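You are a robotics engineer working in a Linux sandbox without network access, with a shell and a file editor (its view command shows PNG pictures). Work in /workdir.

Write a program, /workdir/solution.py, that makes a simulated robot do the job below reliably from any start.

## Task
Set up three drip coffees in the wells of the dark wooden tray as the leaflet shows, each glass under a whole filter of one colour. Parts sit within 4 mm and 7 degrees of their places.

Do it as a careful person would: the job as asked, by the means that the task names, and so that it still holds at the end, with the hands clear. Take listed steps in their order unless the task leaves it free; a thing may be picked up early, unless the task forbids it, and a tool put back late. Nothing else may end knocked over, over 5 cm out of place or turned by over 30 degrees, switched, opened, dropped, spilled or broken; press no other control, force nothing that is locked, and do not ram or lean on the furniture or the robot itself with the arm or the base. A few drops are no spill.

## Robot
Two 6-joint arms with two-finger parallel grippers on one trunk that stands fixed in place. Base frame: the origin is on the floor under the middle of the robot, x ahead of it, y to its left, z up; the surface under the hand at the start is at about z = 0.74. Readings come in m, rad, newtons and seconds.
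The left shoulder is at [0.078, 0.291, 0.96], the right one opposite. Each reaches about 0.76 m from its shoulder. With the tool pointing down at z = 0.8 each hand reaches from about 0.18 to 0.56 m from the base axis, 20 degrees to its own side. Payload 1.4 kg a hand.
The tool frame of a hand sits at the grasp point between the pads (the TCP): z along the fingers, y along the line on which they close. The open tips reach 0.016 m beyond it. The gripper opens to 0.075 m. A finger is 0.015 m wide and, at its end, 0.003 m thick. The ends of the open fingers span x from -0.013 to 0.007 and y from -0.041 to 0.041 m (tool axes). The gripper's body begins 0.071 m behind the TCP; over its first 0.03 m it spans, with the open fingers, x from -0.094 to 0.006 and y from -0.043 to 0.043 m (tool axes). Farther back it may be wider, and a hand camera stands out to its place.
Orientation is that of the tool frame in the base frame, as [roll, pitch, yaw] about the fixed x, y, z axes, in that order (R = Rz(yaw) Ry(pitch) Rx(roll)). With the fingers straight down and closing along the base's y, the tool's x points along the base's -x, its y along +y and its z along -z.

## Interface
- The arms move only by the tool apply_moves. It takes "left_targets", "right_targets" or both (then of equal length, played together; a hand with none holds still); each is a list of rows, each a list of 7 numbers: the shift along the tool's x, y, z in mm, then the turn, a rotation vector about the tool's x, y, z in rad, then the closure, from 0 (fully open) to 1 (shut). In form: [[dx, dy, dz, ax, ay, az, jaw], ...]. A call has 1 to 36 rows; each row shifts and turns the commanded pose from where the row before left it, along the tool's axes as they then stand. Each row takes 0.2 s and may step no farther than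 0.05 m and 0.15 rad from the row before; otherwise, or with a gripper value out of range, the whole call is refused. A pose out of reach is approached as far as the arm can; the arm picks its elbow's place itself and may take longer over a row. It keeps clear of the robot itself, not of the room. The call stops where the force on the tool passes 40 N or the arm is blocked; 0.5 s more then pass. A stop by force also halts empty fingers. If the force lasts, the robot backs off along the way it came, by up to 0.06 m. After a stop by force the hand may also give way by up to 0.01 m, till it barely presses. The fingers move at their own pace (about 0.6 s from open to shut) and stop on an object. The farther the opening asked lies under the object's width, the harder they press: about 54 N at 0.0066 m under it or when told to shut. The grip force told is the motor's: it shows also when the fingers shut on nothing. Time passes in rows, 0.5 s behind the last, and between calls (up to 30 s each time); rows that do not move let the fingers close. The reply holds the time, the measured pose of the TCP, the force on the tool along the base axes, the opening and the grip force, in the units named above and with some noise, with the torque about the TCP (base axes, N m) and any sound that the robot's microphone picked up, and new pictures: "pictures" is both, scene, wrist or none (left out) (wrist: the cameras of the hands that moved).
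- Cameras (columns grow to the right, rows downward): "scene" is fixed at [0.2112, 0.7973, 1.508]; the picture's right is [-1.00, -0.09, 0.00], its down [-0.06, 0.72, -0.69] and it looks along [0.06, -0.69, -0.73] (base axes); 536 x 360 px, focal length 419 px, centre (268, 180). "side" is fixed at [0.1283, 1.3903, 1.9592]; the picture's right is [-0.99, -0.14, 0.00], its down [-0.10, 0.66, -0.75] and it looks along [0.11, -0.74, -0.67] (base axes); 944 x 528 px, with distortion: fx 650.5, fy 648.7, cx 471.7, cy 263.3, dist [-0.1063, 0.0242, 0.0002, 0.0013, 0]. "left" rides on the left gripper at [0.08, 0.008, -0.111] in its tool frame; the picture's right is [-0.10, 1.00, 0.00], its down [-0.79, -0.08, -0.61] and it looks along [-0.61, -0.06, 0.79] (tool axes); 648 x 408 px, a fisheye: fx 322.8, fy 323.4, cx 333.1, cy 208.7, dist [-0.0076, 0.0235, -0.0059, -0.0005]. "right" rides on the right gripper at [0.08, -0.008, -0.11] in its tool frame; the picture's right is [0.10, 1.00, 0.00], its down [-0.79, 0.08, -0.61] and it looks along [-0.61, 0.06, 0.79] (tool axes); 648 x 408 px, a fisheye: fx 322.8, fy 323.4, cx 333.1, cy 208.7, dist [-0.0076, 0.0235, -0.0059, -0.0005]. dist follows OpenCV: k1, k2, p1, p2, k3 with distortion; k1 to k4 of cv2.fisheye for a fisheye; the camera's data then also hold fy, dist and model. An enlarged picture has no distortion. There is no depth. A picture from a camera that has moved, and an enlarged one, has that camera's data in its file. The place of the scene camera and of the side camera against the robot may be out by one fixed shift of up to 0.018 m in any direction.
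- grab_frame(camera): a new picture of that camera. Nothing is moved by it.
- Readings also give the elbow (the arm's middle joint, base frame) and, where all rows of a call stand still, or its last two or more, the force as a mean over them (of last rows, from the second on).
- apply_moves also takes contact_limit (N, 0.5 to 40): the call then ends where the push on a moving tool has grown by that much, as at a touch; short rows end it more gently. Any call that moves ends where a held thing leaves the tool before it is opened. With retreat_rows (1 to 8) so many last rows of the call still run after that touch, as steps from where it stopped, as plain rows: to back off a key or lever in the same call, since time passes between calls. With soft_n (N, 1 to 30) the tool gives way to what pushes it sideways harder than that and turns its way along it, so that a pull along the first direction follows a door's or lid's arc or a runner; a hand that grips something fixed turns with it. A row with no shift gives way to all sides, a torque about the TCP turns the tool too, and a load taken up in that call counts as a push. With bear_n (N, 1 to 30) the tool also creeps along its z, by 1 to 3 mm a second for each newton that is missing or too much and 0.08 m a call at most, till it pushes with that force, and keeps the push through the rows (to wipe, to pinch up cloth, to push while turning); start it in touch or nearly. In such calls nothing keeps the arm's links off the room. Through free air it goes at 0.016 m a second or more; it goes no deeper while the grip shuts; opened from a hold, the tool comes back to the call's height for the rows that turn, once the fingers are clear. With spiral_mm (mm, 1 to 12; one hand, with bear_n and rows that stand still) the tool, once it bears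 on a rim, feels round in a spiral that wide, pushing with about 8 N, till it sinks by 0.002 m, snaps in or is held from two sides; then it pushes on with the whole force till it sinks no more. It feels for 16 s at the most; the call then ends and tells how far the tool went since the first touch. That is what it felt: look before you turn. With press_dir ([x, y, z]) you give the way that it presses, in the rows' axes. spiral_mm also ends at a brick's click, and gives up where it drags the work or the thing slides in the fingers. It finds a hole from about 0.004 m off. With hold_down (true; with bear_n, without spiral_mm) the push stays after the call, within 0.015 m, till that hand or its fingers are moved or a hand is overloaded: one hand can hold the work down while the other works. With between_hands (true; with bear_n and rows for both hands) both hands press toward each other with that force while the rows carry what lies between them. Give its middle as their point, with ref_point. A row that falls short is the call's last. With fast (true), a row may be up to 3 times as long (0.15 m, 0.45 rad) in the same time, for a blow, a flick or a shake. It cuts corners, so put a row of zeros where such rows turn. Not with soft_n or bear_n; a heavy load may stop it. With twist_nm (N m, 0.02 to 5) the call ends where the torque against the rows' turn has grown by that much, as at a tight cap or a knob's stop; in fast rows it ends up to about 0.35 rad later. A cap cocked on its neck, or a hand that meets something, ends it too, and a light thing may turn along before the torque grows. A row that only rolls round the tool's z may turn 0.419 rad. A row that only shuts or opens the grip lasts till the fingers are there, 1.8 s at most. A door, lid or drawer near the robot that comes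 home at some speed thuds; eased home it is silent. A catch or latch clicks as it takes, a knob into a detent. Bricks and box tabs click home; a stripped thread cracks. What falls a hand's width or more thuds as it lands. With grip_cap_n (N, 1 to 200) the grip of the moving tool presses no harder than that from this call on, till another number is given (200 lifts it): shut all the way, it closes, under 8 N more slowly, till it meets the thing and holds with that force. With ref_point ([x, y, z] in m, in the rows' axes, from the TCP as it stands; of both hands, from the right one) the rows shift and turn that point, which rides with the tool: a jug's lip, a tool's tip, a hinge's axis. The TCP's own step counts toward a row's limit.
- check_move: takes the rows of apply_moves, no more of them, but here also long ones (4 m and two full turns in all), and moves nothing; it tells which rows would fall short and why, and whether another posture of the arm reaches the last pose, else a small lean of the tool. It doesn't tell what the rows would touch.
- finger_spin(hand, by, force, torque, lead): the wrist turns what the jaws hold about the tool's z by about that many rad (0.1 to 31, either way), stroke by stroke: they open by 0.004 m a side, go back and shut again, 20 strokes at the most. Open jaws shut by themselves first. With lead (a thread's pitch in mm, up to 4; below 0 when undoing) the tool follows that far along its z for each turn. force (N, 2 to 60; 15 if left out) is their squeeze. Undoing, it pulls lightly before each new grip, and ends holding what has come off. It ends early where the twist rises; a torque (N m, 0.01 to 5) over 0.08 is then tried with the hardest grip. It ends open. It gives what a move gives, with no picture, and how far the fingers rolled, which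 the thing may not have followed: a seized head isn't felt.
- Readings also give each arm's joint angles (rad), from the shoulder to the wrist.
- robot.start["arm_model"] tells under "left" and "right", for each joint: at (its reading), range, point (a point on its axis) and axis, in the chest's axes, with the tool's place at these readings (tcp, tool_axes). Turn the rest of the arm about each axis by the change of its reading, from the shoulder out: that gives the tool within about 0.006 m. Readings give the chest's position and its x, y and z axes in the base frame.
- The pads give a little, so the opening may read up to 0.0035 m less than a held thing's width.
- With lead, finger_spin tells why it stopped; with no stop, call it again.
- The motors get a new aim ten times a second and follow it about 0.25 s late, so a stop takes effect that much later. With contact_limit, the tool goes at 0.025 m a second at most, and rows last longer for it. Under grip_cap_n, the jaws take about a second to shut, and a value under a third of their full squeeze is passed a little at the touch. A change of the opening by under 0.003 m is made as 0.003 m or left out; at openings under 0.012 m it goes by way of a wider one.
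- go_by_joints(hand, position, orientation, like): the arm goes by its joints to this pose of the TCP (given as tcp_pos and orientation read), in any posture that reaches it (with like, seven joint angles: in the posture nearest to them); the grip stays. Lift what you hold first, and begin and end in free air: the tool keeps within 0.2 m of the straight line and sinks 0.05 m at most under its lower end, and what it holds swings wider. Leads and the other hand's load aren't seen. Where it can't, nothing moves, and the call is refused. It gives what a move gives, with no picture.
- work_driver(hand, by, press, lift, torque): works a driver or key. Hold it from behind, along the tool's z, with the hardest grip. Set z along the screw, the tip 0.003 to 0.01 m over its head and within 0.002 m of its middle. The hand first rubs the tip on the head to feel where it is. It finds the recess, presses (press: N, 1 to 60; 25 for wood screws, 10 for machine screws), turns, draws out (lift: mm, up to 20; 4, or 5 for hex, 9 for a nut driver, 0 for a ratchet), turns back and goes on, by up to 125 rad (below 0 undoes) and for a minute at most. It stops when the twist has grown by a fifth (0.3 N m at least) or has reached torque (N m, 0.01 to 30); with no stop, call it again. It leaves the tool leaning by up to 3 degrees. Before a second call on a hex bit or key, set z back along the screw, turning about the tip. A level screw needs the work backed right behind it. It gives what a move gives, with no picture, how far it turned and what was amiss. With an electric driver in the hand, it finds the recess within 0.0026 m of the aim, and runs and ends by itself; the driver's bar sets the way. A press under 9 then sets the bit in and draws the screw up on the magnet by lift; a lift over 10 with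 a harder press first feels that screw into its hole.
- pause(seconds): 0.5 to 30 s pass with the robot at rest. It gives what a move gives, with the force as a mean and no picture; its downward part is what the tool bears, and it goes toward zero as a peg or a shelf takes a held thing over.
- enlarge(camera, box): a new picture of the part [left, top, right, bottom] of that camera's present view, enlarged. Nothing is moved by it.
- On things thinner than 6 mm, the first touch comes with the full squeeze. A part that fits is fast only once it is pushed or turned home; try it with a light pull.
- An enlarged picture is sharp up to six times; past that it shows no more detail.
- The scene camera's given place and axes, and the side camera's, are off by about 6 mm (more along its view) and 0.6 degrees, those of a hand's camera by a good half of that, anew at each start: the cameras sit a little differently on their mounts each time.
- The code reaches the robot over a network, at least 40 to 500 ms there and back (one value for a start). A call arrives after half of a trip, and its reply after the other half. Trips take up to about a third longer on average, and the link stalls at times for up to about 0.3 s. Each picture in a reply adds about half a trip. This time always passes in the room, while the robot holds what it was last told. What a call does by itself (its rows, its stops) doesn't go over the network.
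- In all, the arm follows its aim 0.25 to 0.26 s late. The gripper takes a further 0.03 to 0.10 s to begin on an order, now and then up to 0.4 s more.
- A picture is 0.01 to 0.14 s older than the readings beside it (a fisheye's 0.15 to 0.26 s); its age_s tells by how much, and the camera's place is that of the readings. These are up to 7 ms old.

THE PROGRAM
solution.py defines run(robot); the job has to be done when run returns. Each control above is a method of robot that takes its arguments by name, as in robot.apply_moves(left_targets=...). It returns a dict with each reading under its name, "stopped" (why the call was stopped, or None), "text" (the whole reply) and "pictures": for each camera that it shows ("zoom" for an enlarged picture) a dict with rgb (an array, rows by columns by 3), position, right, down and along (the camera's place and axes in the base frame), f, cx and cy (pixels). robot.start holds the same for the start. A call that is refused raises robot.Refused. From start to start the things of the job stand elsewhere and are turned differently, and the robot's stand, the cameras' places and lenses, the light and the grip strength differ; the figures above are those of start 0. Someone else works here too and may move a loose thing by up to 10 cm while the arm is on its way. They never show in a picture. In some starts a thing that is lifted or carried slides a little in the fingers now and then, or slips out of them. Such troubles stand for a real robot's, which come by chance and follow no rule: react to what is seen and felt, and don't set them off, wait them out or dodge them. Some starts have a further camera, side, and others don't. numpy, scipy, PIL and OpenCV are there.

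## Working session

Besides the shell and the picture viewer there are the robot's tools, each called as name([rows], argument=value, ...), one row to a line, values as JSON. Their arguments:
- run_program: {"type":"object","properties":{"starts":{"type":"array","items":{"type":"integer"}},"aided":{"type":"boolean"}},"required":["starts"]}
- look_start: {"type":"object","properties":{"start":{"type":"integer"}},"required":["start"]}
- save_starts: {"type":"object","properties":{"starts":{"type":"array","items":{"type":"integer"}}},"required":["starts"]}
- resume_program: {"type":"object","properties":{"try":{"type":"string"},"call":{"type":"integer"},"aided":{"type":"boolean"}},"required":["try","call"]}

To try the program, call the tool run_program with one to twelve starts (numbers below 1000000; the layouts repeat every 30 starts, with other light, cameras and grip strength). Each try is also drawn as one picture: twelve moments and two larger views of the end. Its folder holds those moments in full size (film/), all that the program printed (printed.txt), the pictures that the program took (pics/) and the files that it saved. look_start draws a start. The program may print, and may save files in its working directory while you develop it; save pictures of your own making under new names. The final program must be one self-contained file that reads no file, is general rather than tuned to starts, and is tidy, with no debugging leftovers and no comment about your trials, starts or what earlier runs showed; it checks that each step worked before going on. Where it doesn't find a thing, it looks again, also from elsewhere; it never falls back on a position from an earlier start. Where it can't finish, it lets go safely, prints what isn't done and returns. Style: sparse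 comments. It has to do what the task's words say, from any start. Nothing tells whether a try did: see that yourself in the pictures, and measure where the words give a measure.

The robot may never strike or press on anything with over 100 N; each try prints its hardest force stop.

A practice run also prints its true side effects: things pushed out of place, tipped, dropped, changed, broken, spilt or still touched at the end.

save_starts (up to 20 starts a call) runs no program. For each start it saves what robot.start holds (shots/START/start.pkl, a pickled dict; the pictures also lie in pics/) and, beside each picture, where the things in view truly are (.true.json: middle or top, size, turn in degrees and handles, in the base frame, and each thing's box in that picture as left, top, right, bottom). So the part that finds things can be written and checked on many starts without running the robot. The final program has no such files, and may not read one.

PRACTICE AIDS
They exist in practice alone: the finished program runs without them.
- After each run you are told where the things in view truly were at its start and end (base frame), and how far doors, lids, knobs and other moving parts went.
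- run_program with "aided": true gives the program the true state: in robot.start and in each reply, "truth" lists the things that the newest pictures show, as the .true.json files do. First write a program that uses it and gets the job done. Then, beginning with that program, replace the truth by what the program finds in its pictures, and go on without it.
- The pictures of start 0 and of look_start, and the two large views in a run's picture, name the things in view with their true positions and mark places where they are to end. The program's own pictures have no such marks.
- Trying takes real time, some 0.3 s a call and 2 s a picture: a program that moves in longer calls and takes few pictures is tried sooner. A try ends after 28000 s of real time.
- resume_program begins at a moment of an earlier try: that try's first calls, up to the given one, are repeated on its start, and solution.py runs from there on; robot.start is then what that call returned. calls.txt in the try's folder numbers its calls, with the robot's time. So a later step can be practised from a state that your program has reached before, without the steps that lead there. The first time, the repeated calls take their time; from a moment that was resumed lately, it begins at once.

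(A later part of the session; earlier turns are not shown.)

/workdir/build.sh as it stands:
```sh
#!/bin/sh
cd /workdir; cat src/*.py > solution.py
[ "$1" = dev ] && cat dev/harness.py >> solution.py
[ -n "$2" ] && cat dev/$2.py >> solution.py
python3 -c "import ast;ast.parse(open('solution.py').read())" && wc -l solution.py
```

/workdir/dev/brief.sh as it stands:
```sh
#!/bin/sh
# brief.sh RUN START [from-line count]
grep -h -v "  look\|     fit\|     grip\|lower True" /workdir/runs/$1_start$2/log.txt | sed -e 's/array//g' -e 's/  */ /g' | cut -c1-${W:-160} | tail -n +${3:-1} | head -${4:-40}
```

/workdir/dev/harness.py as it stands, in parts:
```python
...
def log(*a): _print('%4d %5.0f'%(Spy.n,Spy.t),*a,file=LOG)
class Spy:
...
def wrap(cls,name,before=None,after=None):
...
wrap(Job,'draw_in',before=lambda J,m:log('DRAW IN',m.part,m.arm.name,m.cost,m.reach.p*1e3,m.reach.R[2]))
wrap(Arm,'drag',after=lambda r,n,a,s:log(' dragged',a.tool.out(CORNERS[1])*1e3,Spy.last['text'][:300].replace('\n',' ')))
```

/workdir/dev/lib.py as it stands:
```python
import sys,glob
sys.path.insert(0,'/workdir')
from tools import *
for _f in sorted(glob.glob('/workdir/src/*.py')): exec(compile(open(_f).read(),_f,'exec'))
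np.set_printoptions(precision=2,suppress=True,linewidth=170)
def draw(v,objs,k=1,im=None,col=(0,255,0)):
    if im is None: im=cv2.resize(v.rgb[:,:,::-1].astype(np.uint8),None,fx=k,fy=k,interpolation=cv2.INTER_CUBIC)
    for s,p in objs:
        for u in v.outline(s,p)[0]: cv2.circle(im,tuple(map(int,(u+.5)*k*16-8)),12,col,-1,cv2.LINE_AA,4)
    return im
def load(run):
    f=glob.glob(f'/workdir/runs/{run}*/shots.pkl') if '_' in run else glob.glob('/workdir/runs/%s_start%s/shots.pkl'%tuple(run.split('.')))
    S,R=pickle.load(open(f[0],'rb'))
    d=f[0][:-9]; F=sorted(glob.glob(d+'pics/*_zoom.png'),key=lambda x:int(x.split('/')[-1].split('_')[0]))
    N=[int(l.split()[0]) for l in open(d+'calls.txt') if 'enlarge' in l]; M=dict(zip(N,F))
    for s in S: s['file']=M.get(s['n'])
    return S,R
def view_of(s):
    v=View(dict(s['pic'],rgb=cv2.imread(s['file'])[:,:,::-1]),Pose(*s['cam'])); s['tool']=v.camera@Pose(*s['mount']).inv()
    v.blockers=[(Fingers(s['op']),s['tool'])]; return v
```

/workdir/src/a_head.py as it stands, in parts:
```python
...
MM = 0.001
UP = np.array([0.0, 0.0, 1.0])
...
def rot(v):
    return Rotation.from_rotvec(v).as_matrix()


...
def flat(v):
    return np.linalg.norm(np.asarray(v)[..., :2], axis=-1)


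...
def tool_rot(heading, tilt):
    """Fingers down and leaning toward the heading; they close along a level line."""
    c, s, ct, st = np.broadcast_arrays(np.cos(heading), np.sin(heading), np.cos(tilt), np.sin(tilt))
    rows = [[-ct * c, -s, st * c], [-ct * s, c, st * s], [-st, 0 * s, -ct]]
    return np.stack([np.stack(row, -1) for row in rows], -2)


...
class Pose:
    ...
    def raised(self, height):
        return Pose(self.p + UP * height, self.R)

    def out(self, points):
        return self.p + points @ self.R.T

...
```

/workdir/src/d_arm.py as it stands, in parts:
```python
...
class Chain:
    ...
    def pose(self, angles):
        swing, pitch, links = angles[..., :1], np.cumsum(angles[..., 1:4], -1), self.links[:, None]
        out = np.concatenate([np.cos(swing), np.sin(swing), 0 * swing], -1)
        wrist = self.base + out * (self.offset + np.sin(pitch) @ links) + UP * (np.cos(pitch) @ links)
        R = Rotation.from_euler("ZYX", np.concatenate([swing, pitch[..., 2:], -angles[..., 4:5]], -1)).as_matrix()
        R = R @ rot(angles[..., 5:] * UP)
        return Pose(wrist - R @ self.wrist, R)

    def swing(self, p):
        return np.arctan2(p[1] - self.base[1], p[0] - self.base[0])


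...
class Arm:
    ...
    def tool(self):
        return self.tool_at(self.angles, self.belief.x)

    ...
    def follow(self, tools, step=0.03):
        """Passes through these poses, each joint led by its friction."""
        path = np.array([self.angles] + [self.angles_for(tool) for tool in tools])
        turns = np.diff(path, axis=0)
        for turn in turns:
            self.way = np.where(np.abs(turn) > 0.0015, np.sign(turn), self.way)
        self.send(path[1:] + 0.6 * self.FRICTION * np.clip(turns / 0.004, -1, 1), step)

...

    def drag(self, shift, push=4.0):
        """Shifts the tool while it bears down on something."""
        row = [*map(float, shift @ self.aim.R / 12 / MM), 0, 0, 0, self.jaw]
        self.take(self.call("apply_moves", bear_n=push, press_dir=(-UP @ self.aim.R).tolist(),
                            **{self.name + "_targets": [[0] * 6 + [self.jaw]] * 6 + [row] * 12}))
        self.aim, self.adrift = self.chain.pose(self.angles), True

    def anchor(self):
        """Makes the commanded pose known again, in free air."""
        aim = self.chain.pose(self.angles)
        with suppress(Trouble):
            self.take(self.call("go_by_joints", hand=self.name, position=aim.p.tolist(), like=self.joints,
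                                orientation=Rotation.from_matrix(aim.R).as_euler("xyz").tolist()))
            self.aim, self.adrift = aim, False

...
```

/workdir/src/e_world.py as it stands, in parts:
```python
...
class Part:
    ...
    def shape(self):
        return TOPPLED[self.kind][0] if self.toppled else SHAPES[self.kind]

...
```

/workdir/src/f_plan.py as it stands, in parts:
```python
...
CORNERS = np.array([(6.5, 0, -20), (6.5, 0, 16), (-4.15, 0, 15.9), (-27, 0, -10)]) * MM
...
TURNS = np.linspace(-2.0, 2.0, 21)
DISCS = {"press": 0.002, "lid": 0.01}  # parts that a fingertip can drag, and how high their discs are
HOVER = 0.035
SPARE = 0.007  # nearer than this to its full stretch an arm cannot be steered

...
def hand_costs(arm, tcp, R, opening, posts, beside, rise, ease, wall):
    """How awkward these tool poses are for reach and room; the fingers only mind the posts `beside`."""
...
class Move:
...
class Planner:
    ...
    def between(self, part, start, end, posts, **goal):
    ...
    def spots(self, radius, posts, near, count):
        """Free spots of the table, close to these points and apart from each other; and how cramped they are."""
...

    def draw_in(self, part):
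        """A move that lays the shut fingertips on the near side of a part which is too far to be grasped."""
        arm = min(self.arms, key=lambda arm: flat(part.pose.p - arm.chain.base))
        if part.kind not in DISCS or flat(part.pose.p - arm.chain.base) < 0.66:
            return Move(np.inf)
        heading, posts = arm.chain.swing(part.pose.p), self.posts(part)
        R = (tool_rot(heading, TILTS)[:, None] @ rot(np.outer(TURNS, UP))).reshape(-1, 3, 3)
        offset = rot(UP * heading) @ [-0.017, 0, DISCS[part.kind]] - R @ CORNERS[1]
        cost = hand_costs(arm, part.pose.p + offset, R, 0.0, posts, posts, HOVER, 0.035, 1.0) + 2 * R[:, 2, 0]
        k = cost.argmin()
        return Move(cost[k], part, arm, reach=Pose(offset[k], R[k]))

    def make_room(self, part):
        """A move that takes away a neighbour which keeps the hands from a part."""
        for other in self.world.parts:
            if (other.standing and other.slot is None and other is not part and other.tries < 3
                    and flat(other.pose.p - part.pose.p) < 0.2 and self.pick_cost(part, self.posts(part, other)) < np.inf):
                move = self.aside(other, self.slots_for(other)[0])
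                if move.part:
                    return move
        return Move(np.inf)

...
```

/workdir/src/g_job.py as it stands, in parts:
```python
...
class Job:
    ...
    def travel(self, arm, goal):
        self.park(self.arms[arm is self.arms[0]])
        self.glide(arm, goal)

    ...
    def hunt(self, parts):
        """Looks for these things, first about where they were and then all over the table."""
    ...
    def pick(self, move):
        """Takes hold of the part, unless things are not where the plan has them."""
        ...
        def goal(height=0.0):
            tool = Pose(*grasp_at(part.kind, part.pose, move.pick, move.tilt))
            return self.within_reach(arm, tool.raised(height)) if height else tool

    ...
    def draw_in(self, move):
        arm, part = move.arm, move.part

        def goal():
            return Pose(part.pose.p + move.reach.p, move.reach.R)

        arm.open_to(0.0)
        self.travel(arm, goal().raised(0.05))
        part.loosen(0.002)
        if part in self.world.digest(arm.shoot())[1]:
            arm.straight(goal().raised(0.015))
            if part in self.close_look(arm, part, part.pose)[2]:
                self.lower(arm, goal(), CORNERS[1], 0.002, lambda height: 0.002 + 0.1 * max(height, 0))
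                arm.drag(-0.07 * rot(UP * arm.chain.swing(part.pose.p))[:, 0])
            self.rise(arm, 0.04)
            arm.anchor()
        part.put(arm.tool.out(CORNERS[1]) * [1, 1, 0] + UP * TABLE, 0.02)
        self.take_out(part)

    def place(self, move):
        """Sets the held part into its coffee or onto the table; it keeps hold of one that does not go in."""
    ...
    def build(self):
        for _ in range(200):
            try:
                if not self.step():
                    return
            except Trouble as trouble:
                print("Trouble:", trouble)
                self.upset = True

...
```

```bash
cd /workdir; grep -n "DRAW IN" runs/027_start3/log.txt | head -3; awk '/DRAW IN/{f=1} f' runs/027_start3/log.txt | cut -c1-420 | head -32; echo; W=120 dev/brief.sh 027 109 5 80 | grep -v "placed\|picked True"
```

```text
789:1046  1248 DRAW IN gold lid right 0.016479285339091487 [-30.1  -2.6  20.4] [-0.5  0.7 -0.5]
801:1069  1287 DRAW IN gold lid right -0.08761661752191163 [-30.1  -2.6  20.4] [-0.5  0.7 -0.5]
813:1090  1322 DRAW IN gold lid right -0.16847694517471057 [-30.1  -2.6  20.4] [-0.5  0.7 -0.5]
1046  1248 DRAW IN gold lid right 0.016479285339091487 [-30.1  -2.6  20.4] [-0.5  0.7 -0.5]
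1050  1261      fit gli q0.83 s1.00 d[ 0.3 -3.3 -1.0] lean0.7
1050  1261   look 162 r f359 gli
1053  1264      fit gli q0.63 s0.92 d[ 0.3 -0.7 -0.5] lean0.6
1053  1264   look 163 r f878 gli
1060  1270   lower True 7 off [ 0.3 -1.1  2.7] turn [-0.1 -0.1  0.1] spare 23 F [-4.8  0.9  1.8]
1061  1274  dragged [ 741.0 -375.0  758.1] time_s: 1274.3 left_tcp_pos: [0.2851, 0.5901, 0.999] left_orientation: [-3.14, 0.14, -2.229] left_wrist_force: [-0.4, 0.0, 0.1] left_moment: [0.0, -0.01, -0.01] left_opening: 0.0238 left_gripper_force: 0.1 left_joint angles: [-0.913, 0.424, 0.0, 1.218, 1.36, 1.569, 0.002] left_elbow: [0.139, 0.4022,
1063  1277 HUNT gold lid
1066  1283   look 164 r f359 gli
1069  1287      fit gli q0.82 s1.00 d[ 4.8 -0.8 -4.1] lean0.8
1069  1287   look 165 r f359 gli
1069  1287  hunted 6 ('gold lid', np.True_, array([ 792.9, -370.6,  740.0]))
1069  1287 DRAW IN gold lid right -0.08761661752191163 [-30.1  -2.6  20.4] [-0.5  0.7 -0.5]
1073  1297      fit gli q0.83 s1.00 d[ 1.7 -2.2 -0.8] lean0.4
1073  1297   look 166 r f359 gli
1076  1300      fit gli q0.61 s0.95 d[ 0.1 -0.9 -0.2] lean0.4
1076  1300   look 167 r f862 gli
1081  1305   lower True 5 off [-0.3 -0.0  2.6] turn [-0.1  0.1  0.1] spare 24 F [-5.3  1.3  1.9]
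1082  1309  dragged [ 740.3 -372.5  757.7] time_s: 1308.9 left_tcp_pos: [0.2851, 0.59, 0.999] left_orientation: [-3.14, 0.139, -2.227] left_wrist_force: [-0.7, -0.5, 0.2] left_moment: [0.03, 0.0, 0.04] left_opening: 0.0238 left_gripper_force: 0.1 left_joint angles: [-0.913, 0.424, 0.0, 1.218, 1.36, 1.569, 0.002] left_elbow: [0.139, 0.4022, 1
1084  1311 HUNT gold lid
1087  1318   look 168 r f359 gli
1090  1322      fit gli q0.82 s1.00 d[ 4.2 -0.7 -4.7] lean0.8
1090  1322   look 169 r f359 gli
1090  1322  hunted 6 ('gold lid', np.True_, array([ 790.4, -371.5,  740.0]))
1090  1322 DRAW IN gold lid right -0.16847694517471057 [-30.1  -2.6  20.4] [-0.5  0.7 -0.5]
1094  1332      fit gli q0.83 s1.00 d[ 2.3 -2.4 -0.8] lean0.4
1094  1332   look 170 r f359 gli
1097  1334      fit gli q0.61 s0.95 d[ 0.2 -0.1 -0.2] lean0.3
1097  1334   look 171 r f872 gli
1107  1345   lower True 10 off [1.1 0.8 3.0] turn [ 0.0 -0.9  0.0] spare 25 F [-0.5 -0.3 -0.8]
1108  1349  dragged [ 736.4 -370.1  756.2] time_s: 1348.8 left_tcp_pos: [0.2851, 0.5901, 0.9988] left_orientation: [-3.14, 0.139, -2.227] left_wrist_force: [0.1, 0.7, 0.6] left_moment: [-0.01, 0.0, -0.02] left_opening: 0.0238 left_gripper_force: 0.1 left_joint angles: [-0.913, 0.424, 0.0, 1.218, 1.36, 1.569, 0.002] left_elbow: [0.139, 0.4022
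1110  1351 HUNT gold lid

 101 206 left dq [ 1.0 -0.1 -0.3 -0.0 -2.6 2.2] tool [-1.2 -0.4 -4.0] [-0.1 -0.1 0.6] base [-2.1 0.5 -6.2]
 101 206 right dq [-0.0 0.2 -0.3 0.0 -0.3 -1.8] tool [-0.1 1.4 -5.2] [-0.6 -0.3 -0.7] base [ 0.6 0.3 -3.6]
 101 206 unsure
 101 206 PICK clear glass left tilt 0.3 cost 0.0 slot 1 spot None
 110 226 picked False open 74.9
 110 226 HUNT clear glass
 116 234 hunted 6 ('clear glass', np.True_, ([461.2, 201.8, 740.0]))
 116 234 PICK clear glass left tilt 0.3 cost 0.0 slot 0 spot None
 179 307 PICK clear glass left tilt 0.3 cost 0.1 slot 1 spot None
 237 374 PICK clear glass left tilt -0.1 cost 1.9 slot None spot [0.2 0.0 0.7]
 294 442 PICK clear glass right tilt 0.3 cost 0.1 slot 2 spot None
 346 512 PICK red plate left tilt 0.3 cost 0.0 slot 0 spot None
 395 575 PICK gold plate left tilt 0.3 cost 0.1 slot 1 spot None
 450 640 PICK blue plate left tilt 0.5 cost 0.7 slot 2 spot None
 500 700 PICK gold chamber right tilt 0.3 cost 0.0 slot 1 spot None
 551 769 PICK red chamber right tilt 0.4 cost 0.1 slot 0 spot None
 607 840 PICK blue chamber right tilt 0.2 cost 0.4 slot 2 spot None
 656 898 PICK red press left tilt 0.1 cost 2.3 slot 0 spot None
 712 976 PICK gold press right tilt 0.1 cost 3.0 slot 1 spot None
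 771 1055 PICK blue press left tilt 0.0 cost 5.6 slot None spot [0.3 0.2 0.7]
 812 1122 PICK blue press right tilt 0.4 cost 0.1 slot 2 spot None
 874 1204 PICK blue lid right tilt 0.3 cost 0.0 slot 2 spot None
 920 1258 PICK red lid right tilt 0.4 cost 0.4 slot 0 spot None
 974 1330 PICK gold lid right tilt 0.3 cost 0.4 slot 1 spot None
1033 1415 PRINT The three coffees are set up.
1033 1415 PRINT VERDICT ok worst 2.8
1033 1415 PRINT calls 1033 sim 1415.2 real 674
```

```bash
cd /workdir; python3 - <<'EOF'
import sys; sys.path.insert(0,'dev'); from ed import *
cut(D,"    def drag(self, shift","    def anchor(self):","")
sub(G,'''                arm.drag(-0.07 * rot(UP * arm.chain.swing(part.pose.p))[:, 0])
''','''                back, pressed = -rot(UP * arm.chain.swing(part.pose.p))[:, 0], goal().raised(-0.012)
                arm.follow([Pose(pressed.p + back * way, pressed.R) for way in np.arange(0, 0.075, 0.004)], 0.005)
''')
sub('dev/harness.py',"wrap(Arm,'drag',after=lambda r,n,a,s:log(' dragged',a.tool.out(CORNERS[1])*1e3,Spy.last['text'][:300].replace('\\n',' ')))\n","")
EOF
cat > dev/x_drag.py <<'EOF'

# ---- practice only: just the far lid
def build(J):
    part=[p for p in J.world.parts if str(p)=='gold lid'][0]
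    wrap(Arm,'follow',after=lambda r,n,a,t,s=0:s==.005 and log(' dragged',a.tool.out(CORNERS[1])*1e3,np.array(Spy.last[a.name+'_wrist_force'])))
    for k in range(3):
        m=J.planner.draw_in(part); log(m.cost,part.pose.p*1e3)
        if flat(part.pose.p-m.arm.chain.base if m.arm else 0*UP)<.69: break
        J.draw_in(m); J.hunt([part])
Job.build=build
EOF
./build.sh dev x_drag
```

```text
1839 solution.py
```

run_program(starts=[3,33], aided=true)

```text
start 3: the program ran to its end; ended at 209 s after 119 calls; force stops 0; side effects: none; picture: runs/028_start3/film.png
truly, at the start (base frame, m): coffee tray middle [0.523, -0.03, 0.749], turned -86.0 degrees; coffee glass middle [0.376, 0.156, 0.779], turned -75.0 degrees; red filter plate middle [0.514, 0.357, 0.772], turned -89.0 degrees; red filter chamber middle [0.545, -0.303, 0.768], turned 176.0 degrees; red filter press middle [0.682, -0.02, 0.756], turned -71.0 degrees; red filter lid middle [0.408, -0.433, 0.754], turned 102.0 degrees; coffee glass middle [0.639, 0.245, 0.779], turned 153.0 degrees; gold filter plate middle [0.634, 0.36, 0.772], turned -89.0 degrees; gold filter chamber middle [0.36, -0.292, 0.768], turned 88.0 degrees; gold filter press middle [0.376, -0.08, 0.756], turned -172.0 degrees; gold filter lid middle [0.793, -0.374, 0.754], turned -131.0 degrees; coffee glass middle [0.381, 0.057, 0.779], turned 68.0 degrees; blue filter plate middle [0.394, 0.355, 0.772], turned -89.0 degrees; blue filter chamber middle [0.505, -0.449, 0.768], turned -80.0 degrees; blue filter press middle [0.684, -0.143, 0.756], turned -118.0 degrees; blue filter lid middle [0.45, -0.295, 0.754], turned -77.0 degrees
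truly, at the end (base frame, m): coffee tray middle [0.523, -0.03, 0.749], turned -86.0 degrees; coffee glass middle [0.376, 0.156, 0.779], turned -75.0 degrees; red filter plate middle [0.514, 0.357, 0.772], turned -89.0 degrees; red filter chamber middle [0.528, -0.31, 0.768], turned -176.0 degrees; red filter press middle [0.682, -0.02, 0.756], turned -71.0 degrees; red filter lid middle [0.408, -0.433, 0.754], turned 102.0 degrees; coffee glass middle [0.639, 0.245, 0.779], turned 153.0 degrees; gold filter plate middle [0.634, 0.36, 0.772], turned -89.0 degrees; gold filter chamber middle [0.36, -0.292, 0.768], turned 88.0 degrees; gold filter press middle [0.376, -0.08, 0.756], turned -172.0 degrees; gold filter lid middle [0.779, -0.37, 0.754], turned -127.0 degrees; coffee glass middle [0.381, 0.057, 0.779], turned 68.0 degrees; blue filter plate middle [0.394, 0.355, 0.772], turned -89.0 degrees; blue filter chamber middle [0.505, -0.449, 0.768], turned -80.0 degrees; blue filter press middle [0.684, -0.143, 0.756], turned -118.0 degrees; blue filter lid middle [0.45, -0.295, 0.754], turned -77.0 degrees
Not in place: clear glass, clear glass, clear glass, red plate, gold plate, blue plate, red chamber, gold chamber, blue chamber, red press, gold press, blue press, red lid, gold lid, blue lid
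VERDICT ['red glass d137 t0 z0.740', 'red plate d272 t0 z0.764', 'red chamber d395 t0 z0.740', 'red press d197 t0 z0.740'] worst 528.7
calls 118 sim 209.1 real 112

start 33: the program ran to its end; ended at 219 s after 129 calls; force stops 0; side effects: none; picture: runs/028_start33/film.png
truly, at the start (base frame, m): coffee tray middle [0.523, -0.031, 0.749], turned -86.0 degrees; coffee glass middle [0.376, 0.156, 0.779], turned -75.0 degrees; red filter plate middle [0.514, 0.357, 0.772], turned -89.0 degrees; red filter chamber middle [0.544, -0.303, 0.768], turned 176.0 degrees; red filter press middle [0.682, -0.02, 0.756], turned -71.0 degrees; red filter lid middle [0.408, -0.433, 0.754], turned 102.0 degrees; coffee glass middle [0.639, 0.245, 0.779], turned 153.0 degrees; gold filter plate middle [0.634, 0.359, 0.772], turned -89.0 degrees; gold filter chamber middle [0.359, -0.292, 0.768], turned 88.0 degrees; gold filter press middle [0.376, -0.08, 0.756], turned -172.0 degrees; gold filter lid middle [0.793, -0.374, 0.754], turned -131.0 degrees; coffee glass middle [0.381, 0.057, 0.779], turned 68.0 degrees; blue filter plate middle [0.394, 0.355, 0.772], turned -89.0 degrees; blue filter chamber middle [0.505, -0.449, 0.768], turned -80.0 degrees; blue filter press middle [0.684, -0.143, 0.756], turned -118.0 degrees; blue filter lid middle [0.45, -0.295, 0.754], turned -77.0 degrees
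truly, at the end (base frame, m): coffee tray middle [0.523, -0.031, 0.749], turned -86.0 degrees; coffee glass middle [0.376, 0.156, 0.779], turned -75.0 degrees; red filter plate middle [0.514, 0.357, 0.772], turned -89.0 degrees; red filter chamber middle [0.533, -0.308, 0.768], turned -178.0 degrees; red filter press middle [0.682, -0.02, 0.756], turned -71.0 degrees; red filter lid middle [0.408, -0.433, 0.754], turned 102.0 degrees; coffee glass middle [0.639, 0.245, 0.779], turned 153.0 degrees; gold filter plate middle [0.634, 0.359, 0.772], turned -89.0 degrees; gold filter chamber middle [0.359, -0.292, 0.768], turned 88.0 degrees; gold filter press middle [0.376, -0.08, 0.756], turned -172.0 degrees; gold filter lid middle [0.793, -0.372, 0.754], turned -121.0 degrees; coffee glass middle [0.381, 0.057, 0.779], turned 68.0 degrees; blue filter plate middle [0.394, 0.355, 0.772], turned -89.0 degrees; blue filter chamber middle [0.505, -0.449, 0.768], turned -80.0 degrees; blue filter press middle [0.684, -0.143, 0.756], turned -118.0 degrees; blue filter lid middle [0.45, -0.295, 0.754], turned -77.0 degrees
Not in place: clear glass, clear glass, clear glass, red plate, gold plate, blue plate, red chamber, gold chamber, blue chamber, red press, gold press, blue press, red lid, gold lid, blue lid
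VERDICT ['red glass d137 t0 z0.740', 'red plate d273 t0 z0.764', 'red chamber d392 t0 z0.740', 'red press d197 t0 z0.740'] worst 527.7
calls 128 sim 219.1 real 115
```

```bash
cd /workdir; for s in 3 33; do awk '/unsure/{f=1} f' runs/028_start$s/log.txt | grep -v "  look\|   fit" | cut -c1-160 | head -24; done
```

```text
  51    67 unsure
  51    67 -0.044847146501229784 [ 793.1 -372.4  740.0]
  51    67 DRAW IN gold lid right -0.044847146501229784 [-30.1  -2.5  20.4] [-0.5  0.7 -0.5]
  63   115   lower True 5 off [-1.0 -0.6  2.1] turn [-0.2  0.0  0.1] spare 23 F [-12.4   1.8   4.5]
  64   120  dragged [ 710.0 -363.8  741.6] [ 5.0 -0.7 -2.5]
  66   123 HUNT gold lid
  72   133  hunted 6 ('gold lid', np.True_, array([ 791.5, -370.1,  740.0]))
  72   133 -0.13759143224825598 [ 791.5 -370.1  740.0]
  72   133 DRAW IN gold lid right -0.13759143224825598 [-30.1  -2.6  20.4] [-0.5  0.7 -0.5]
  83   148   lower True 4 off [0.4 0.3 2.8] turn [-0.1 -0.1 -0.1] spare 26 F [-4.9  0.8  2.6]
  84   153  dragged [ 709.8 -361.4  742.1] [ 7.6  0.5 -2.4]
  86   155 HUNT gold lid
  92   166  hunted 6 ('gold lid', np.True_, array([ 784.5, -368.8,  740.0]))
  92   166 -0.5234508816581634 [ 784.5 -368.8  740.0]
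  92   166 DRAW IN gold lid right -0.5234508816581634 [-29.0  -2.7  21.6] [-0.5  0.7 -0.5]
 108   185   lower True 9 off [ 0.6 -0.4  2.4] turn [ 0.0 -0.9  0.1] spare 21 F [ 4.9 -0.5 -1.4]
 109   191  dragged [ 701.6 -359.8  741.8] [ 6.7 -0.4 -3.6]
 111   193 HUNT gold lid
 117   203  hunted 6 ('gold lid', np.True_, array([ 780.0, -368.2,  740.0]))
 118   209 PRINT Not in place: clear glass, clear glass, clear glass, red plate, gold plate, blue plate, red chamber, gold chamber, blue chamber, red press, gol
 118   209 PRINT VERDICT ['red glass d137 t0 z0.740', 'red plate d272 t0 z0.764', 'red chamber d395 t0 z0.740', 'red press d197 t0 z0.740'] worst 528.7
 118   209 PRINT calls 118 sim 209.1 real 112
  51    70 unsure
  51    70 0.10613797463474894 [ 793.8 -373.6  740.0]
  51    70 DRAW IN gold lid right 0.10613797463474894 [-29.0   8.4  20.4] [-0.5 -0.7 -0.5]
  64   118   lower True 6 off [ 1.0 -0.2  2.8] turn [ 0.0 -0.2 -0.2] spare 21 F [-6.9  0.0  2.2]
  65   123  dragged [ 709.3 -367.2  742.0] [ 5.8 -0.4 -1.9]
  67   125 HUNT gold lid
  73   135  hunted 6 ('gold lid', np.True_, array([ 796.2, -373.3,  740.0]))
  73   135 0.16363051615750834 [ 796.2 -373.3  740.0]
  73   135 DRAW IN gold lid right 0.16363051615750834 [-29.0   8.4  20.4] [-0.5 -0.7 -0.5]
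  89   156   lower True 9 off [ 0.1 -0.3  2.5] turn [ 0.2 -0.4  0.1] spare 20 F [2.0 0.4 1.6]
  90   160  dragged [ 711.3 -367.1  741.5] [ 5.2 -0.3 -1.3]
  92   163 HUNT gold lid
  98   173  hunted 6 ('gold lid', np.True_, array([ 797.8, -372.1,  740.0]))
  98   173 0.25471996522110063 [ 797.8 -372.1  740.0]
  98   173 DRAW IN gold lid right 0.25471996522110063 [-30.1  -2.6  20.4] [-0.5  0.7 -0.5]
 118   196   lower True 13 off [-0.8 -0.2  1.7] turn [ 0.3 -0.3 -0.1] spare 19 F [-2.3  0.1  2.2]
 119   201  dragged [ 713.3 -364.1  742.0] [ 7.8 -1.3 -4.0]
 121   203 HUNT gold lid
 127   214  hunted 6 ('gold lid', np.True_, array([ 793.5, -371.7,  740.0]))
 128   219 PRINT Not in place: clear glass, clear glass, clear glass, red plate, gold plate, blue plate, red chamber, gold chamber, blue chamber, red press, gol
 128   219 PRINT VERDICT ['red glass d137 t0 z0.740', 'red plate d273 t0 z0.764', 'red chamber d392 t0 z0.740', 'red press d197 t0 z0.740'] worst 527.7
 128   219 PRINT calls 128 sim 219.1 real 115
```

```bash
cd /workdir; python3 - <<'EOF'
import sys; sys.path.insert(0,'dev'); from ed import *
cut(F,"    def draw_in(self, part):","    def make_room(",'''    def draw_in(self, part):
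        """A move that hooks the shut fingers, laid on their side, over the knob of a part too far to be grasped."""
        arm = min(self.arms, key=lambda arm: flat(part.pose.p - arm.chain.base))
        if part.kind not in ("press", "lid") or flat(part.pose.p - arm.chain.base) < 0.66:
            return Move(np.inf)
        heading, posts = arm.chain.swing(part.pose.p), self.posts(part)
        out = rot(UP * heading)[:, 0]
        R = np.vstack([tool_rot(heading, np.linspace(0.8, 1.3, 21)) @ rot(UP * roll) for roll in (-1.57, 1.57)])
        offset = out * 0.011 + UP * part.shape.height - R @ TIP
        cost = 4 * flat(R[..., 2]) + sum(hand_costs(arm, part.pose.p + offset - out * way, R, 0.0, posts, posts, HOVER,
                                                    0.02, 1.0) for way in (0.0, DRAG))
        k = cost.argmin()
        return Move(cost[k], part, arm, reach=Pose(offset[k], R[k]))

''')
sub(F,'''DISCS = {"press": 0.002, "lid": 0.01}  # parts that a fingertip can drag, and how high their discs are
HOVER = 0.035
''','''TIP = np.array([1, 0, 16]) * MM
HOVER, DRAG = 0.035, 0.08
''')
sub(G,"CORNERS[1], 0.002,","TIP, 0.002,")
sub(G,"goal().raised(-0.012)","goal().raised(-0.009)")
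sub(G,"np.arange(0, 0.075, 0.004)","np.arange(0, DRAG, 0.004)")
sub(G,"arm.tool.out(CORNERS[1])","arm.tool.out(TIP)")
sub(G,"self.travel(arm, goal().raised(0.05))","self.travel(arm, goal().raised(HOVER))")
EOF
cat > dev/x_drag.py <<'EOF'

# ---- practice only: just the far lid
def build(J):
    part=[p for p in J.world.parts if str(p)=='gold lid'][0]
    wrap(Arm,'follow',after=lambda r,n,a,t,s=0:s==.005 and log(' dragged',a.tool.out(TIP)*1e3,np.array(Spy.last[a.name+'_wrist_force'])))
    for k in range(3):
        m=J.planner.draw_in(part); log(m.cost,part.pose.p*1e3)
        if flat(part.pose.p-m.arm.chain.base if m.arm else 0*UP)<.69: break
        if m.cost==np.inf:
            o=[p for p in J.world.parts if str(p)=='red chamber'][0]; m=J.planner.between(o,o.pose,np.array([.28,-.15,.74]),J.planner.posts(o),spot=np.array([.28,-.15,.74])); J.pick(m); J.place(m); continue
        J.draw_in(m); J.hunt([part])
Job.build=build
EOF
./build.sh dev x_drag; cd dev; python3 t_plan.py 3 4
```

```text
1843 solution.py
3 23s [rpr:R0.9/5.2] [bpl:L0.3/0.1] bpr:R0.7/3.6 rli:R0.7/2.6 DRAG gold lid 3.9 [-0.    0.91 -0.41] [gli:R0.9/3.2]
4 18s [cgl:L0.6/0.9] [bpl:L0.3/0.2] [rch:R0.8/3.9] rli:R0.7/2.8
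```

run_program(starts=[3,33], aided=true)

```text
start 3: the program ran to its end; ended at 142 s after 76 calls; force stops 0; side effects: none; picture: runs/029_start3/film.png
truly, at the start (base frame, m): coffee tray middle [0.523, -0.03, 0.749], turned -86.0 degrees; coffee glass middle [0.376, 0.156, 0.779], turned -75.0 degrees; red filter plate middle [0.514, 0.357, 0.772], turned -89.0 degrees; red filter chamber middle [0.545, -0.303, 0.768], turned 176.0 degrees; red filter press middle [0.682, -0.02, 0.756], turned -71.0 degrees; red filter lid middle [0.408, -0.433, 0.754], turned 102.0 degrees; coffee glass middle [0.639, 0.245, 0.779], turned 153.0 degrees; gold filter plate middle [0.634, 0.36, 0.772], turned -89.0 degrees; gold filter chamber middle [0.36, -0.292, 0.768], turned 88.0 degrees; gold filter press middle [0.376, -0.08, 0.756], turned -172.0 degrees; gold filter lid middle [0.793, -0.374, 0.754], turned -131.0 degrees; coffee glass middle [0.381, 0.057, 0.779], turned 68.0 degrees; blue filter plate middle [0.394, 0.355, 0.772], turned -89.0 degrees; blue filter chamber middle [0.505, -0.449, 0.768], turned -80.0 degrees; blue filter press middle [0.684, -0.143, 0.756], turned -118.0 degrees; blue filter lid middle [0.45, -0.295, 0.754], turned -77.0 degrees
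truly, at the end (base frame, m): coffee tray middle [0.523, -0.03, 0.749], turned -86.0 degrees; coffee glass middle [0.376, 0.156, 0.779], turned -75.0 degrees; red filter plate middle [0.514, 0.357, 0.772], turned -89.0 degrees; red filter chamber middle [0.545, -0.303, 0.768], turned 176.0 degrees; red filter press middle [0.682, -0.02, 0.756], turned -71.0 degrees; red filter lid middle [0.408, -0.433, 0.754], turned 102.0 degrees; coffee glass middle [0.639, 0.245, 0.779], turned 153.0 degrees; gold filter plate middle [0.634, 0.36, 0.772], turned -89.0 degrees; gold filter chamber middle [0.36, -0.292, 0.768], turned 88.0 degrees; gold filter press middle [0.376, -0.08, 0.756], turned -172.0 degrees; gold filter lid middle [0.725, -0.362, 0.754], turned -131.0 degrees; coffee glass middle [0.381, 0.057, 0.779], turned 68.0 degrees; blue filter plate middle [0.394, 0.355, 0.772], turned -89.0 degrees; blue filter chamber middle [0.505, -0.449, 0.768], turned -80.0 degrees; blue filter press middle [0.684, -0.143, 0.756], turned -118.0 degrees; blue filter lid middle [0.45, -0.295, 0.754], turned -77.0 degrees
Not in place: clear glass, clear glass, clear glass, red plate, gold plate, blue plate, red chamber, gold chamber, blue chamber, red press, gold press, blue press, red lid, gold lid, blue lid
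VERDICT ['red glass d137 t0 z0.740', 'red plate d272 t0 z0.764', 'red chamber d389 t0 z0.740', 'red press d197 t0 z0.740'] worst 528.7
calls 75 sim 141.2 real 88

start 33: the program ran to its end; ended at 141 s after 75 calls; force stops 0; side effects: none; picture: runs/029_start33/film.png
truly, at the start (base frame, m): coffee tray middle [0.523, -0.031, 0.749], turned -86.0 degrees; coffee glass middle [0.376, 0.156, 0.779], turned -75.0 degrees; red filter plate middle [0.514, 0.357, 0.772], turned -89.0 degrees; red filter chamber middle [0.544, -0.303, 0.768], turned 176.0 degrees; red filter press middle [0.682, -0.02, 0.756], turned -71.0 degrees; red filter lid middle [0.408, -0.433, 0.754], turned 102.0 degrees; coffee glass middle [0.639, 0.245, 0.779], turned 153.0 degrees; gold filter plate middle [0.634, 0.359, 0.772], turned -89.0 degrees; gold filter chamber middle [0.359, -0.292, 0.768], turned 88.0 degrees; gold filter press middle [0.376, -0.08, 0.756], turned -172.0 degrees; gold filter lid middle [0.793, -0.374, 0.754], turned -131.0 degrees; coffee glass middle [0.381, 0.057, 0.779], turned 68.0 degrees; blue filter plate middle [0.394, 0.355, 0.772], turned -89.0 degrees; blue filter chamber middle [0.505, -0.449, 0.768], turned -80.0 degrees; blue filter press middle [0.684, -0.143, 0.756], turned -118.0 degrees; blue filter lid middle [0.45, -0.295, 0.754], turned -77.0 degrees
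truly, at the end (base frame, m): coffee tray middle [0.523, -0.031, 0.749], turned -86.0 degrees; coffee glass middle [0.376, 0.156, 0.779], turned -75.0 degrees; red filter plate middle [0.514, 0.357, 0.772], turned -89.0 degrees; red filter chamber middle [0.544, -0.303, 0.768], turned 176.0 degrees; red filter press middle [0.682, -0.02, 0.756], turned -71.0 degrees; red filter lid middle [0.408, -0.433, 0.754], turned 102.0 degrees; coffee glass middle [0.639, 0.245, 0.779], turned 153.0 degrees; gold filter plate middle [0.634, 0.359, 0.772], turned -89.0 degrees; gold filter chamber middle [0.359, -0.292, 0.768], turned 88.0 degrees; gold filter press middle [0.376, -0.08, 0.756], turned -172.0 degrees; gold filter lid middle [0.724, -0.371, 0.754], turned -130.0 degrees; coffee glass middle [0.381, 0.057, 0.779], turned 68.0 degrees; blue filter plate middle [0.394, 0.355, 0.772], turned -89.0 degrees; blue filter chamber middle [0.505, -0.449, 0.768], turned -80.0 degrees; blue filter press middle [0.684, -0.143, 0.756], turned -118.0 degrees; blue filter lid middle [0.45, -0.295, 0.754], turned -77.0 degrees
Not in place: clear glass, clear glass, clear glass, red plate, gold plate, blue plate, red chamber, gold chamber, blue chamber, red press, gold press, blue press, red lid, gold lid, blue lid
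VERDICT ['red glass d137 t0 z0.740', 'red plate d273 t0 z0.764', 'red chamber d388 t0 z0.740', 'red press d197 t0 z0.740'] worst 527.7
calls 74 sim 141.3 real 85
```

```bash
cd /workdir; for s in 3 33; do awk '/unsure/{f=1} f' runs/029_start$s/log.txt | grep -v "  look\|   fit\|grip\|PRINT" | cut -c1-160 | head -24; done
```

```text
  51    67 unsure
  51    67 4.260759403343366 [ 793.3 -372.1  740.0]
  51    67 DRAW IN gold lid right 4.260759403343366 [-3.7 -0.6 34.6] [-0.0  0.9 -0.4]
  65   117   lower True 6 off [-0.5  0.0  2.1] turn [ 0.2  0.0 -0.0] spare 10 F [-8.7  1.1  3.8]
  66   122  dragged [ 733.9 -364.6  769.0] [ 5.7 -0.7 -2.6]
  68   125 HUNT gold lid
  74   136  hunted 6 ('gold lid', np.True_, array([ 725.1, -360.8,  740.0]))
  74   136 3.6757646524733003 [ 725.1 -360.8  740.0]
  51    69 unsure
  51    69 4.512529138144246 [ 794.1 -373.4  740.0]
  51    69 DRAW IN gold lid right 4.512529138144246 [-3.5  1.4 34.6] [-0.0 -0.9 -0.4]
  64   118   lower True 6 off [-0.3  0.2  1.4] turn [ 0.1 -0.2  0.1] spare 9 F [-7.1  0.7  2.7]
  65   122  dragged [ 735.0 -369.3  769.0] [ 7.2  0.0 -3.4]
  67   125 HUNT gold lid
  73   136  hunted 6 ('gold lid', np.True_, array([ 724.7, -371.4,  740.0]))
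  73   136 3.033776611490982 [ 724.7 -371.4  740.0]
```

```bash
cd /workdir; python3 - <<'EOF'
import sys; sys.path.insert(0,'dev'); from ed import *
X='dev/x_topple.py'
sub(X,"spots=J.planner.spots(.06,posts,[arm.tool.p],12)","spots=J.planner.spots(.055,posts,[arm.tool.p],12) or J.planner.spots(.04,posts,[arm.tool.p],12)\n    if not spots: return _place(J,m)")
sub(X,"RNG.uniform(.95,1.1)","RNG.uniform(.95,1.1)*(1.35 if part.kind=='chamber' else 1)")
sub(X,"UP*.055","UP*(.055 if part.kind=='glass' else .075)")
sub(X,"range(200)","range(600)")
EOF
./build.sh dev x_topple
```

```text
1856 solution.py
```

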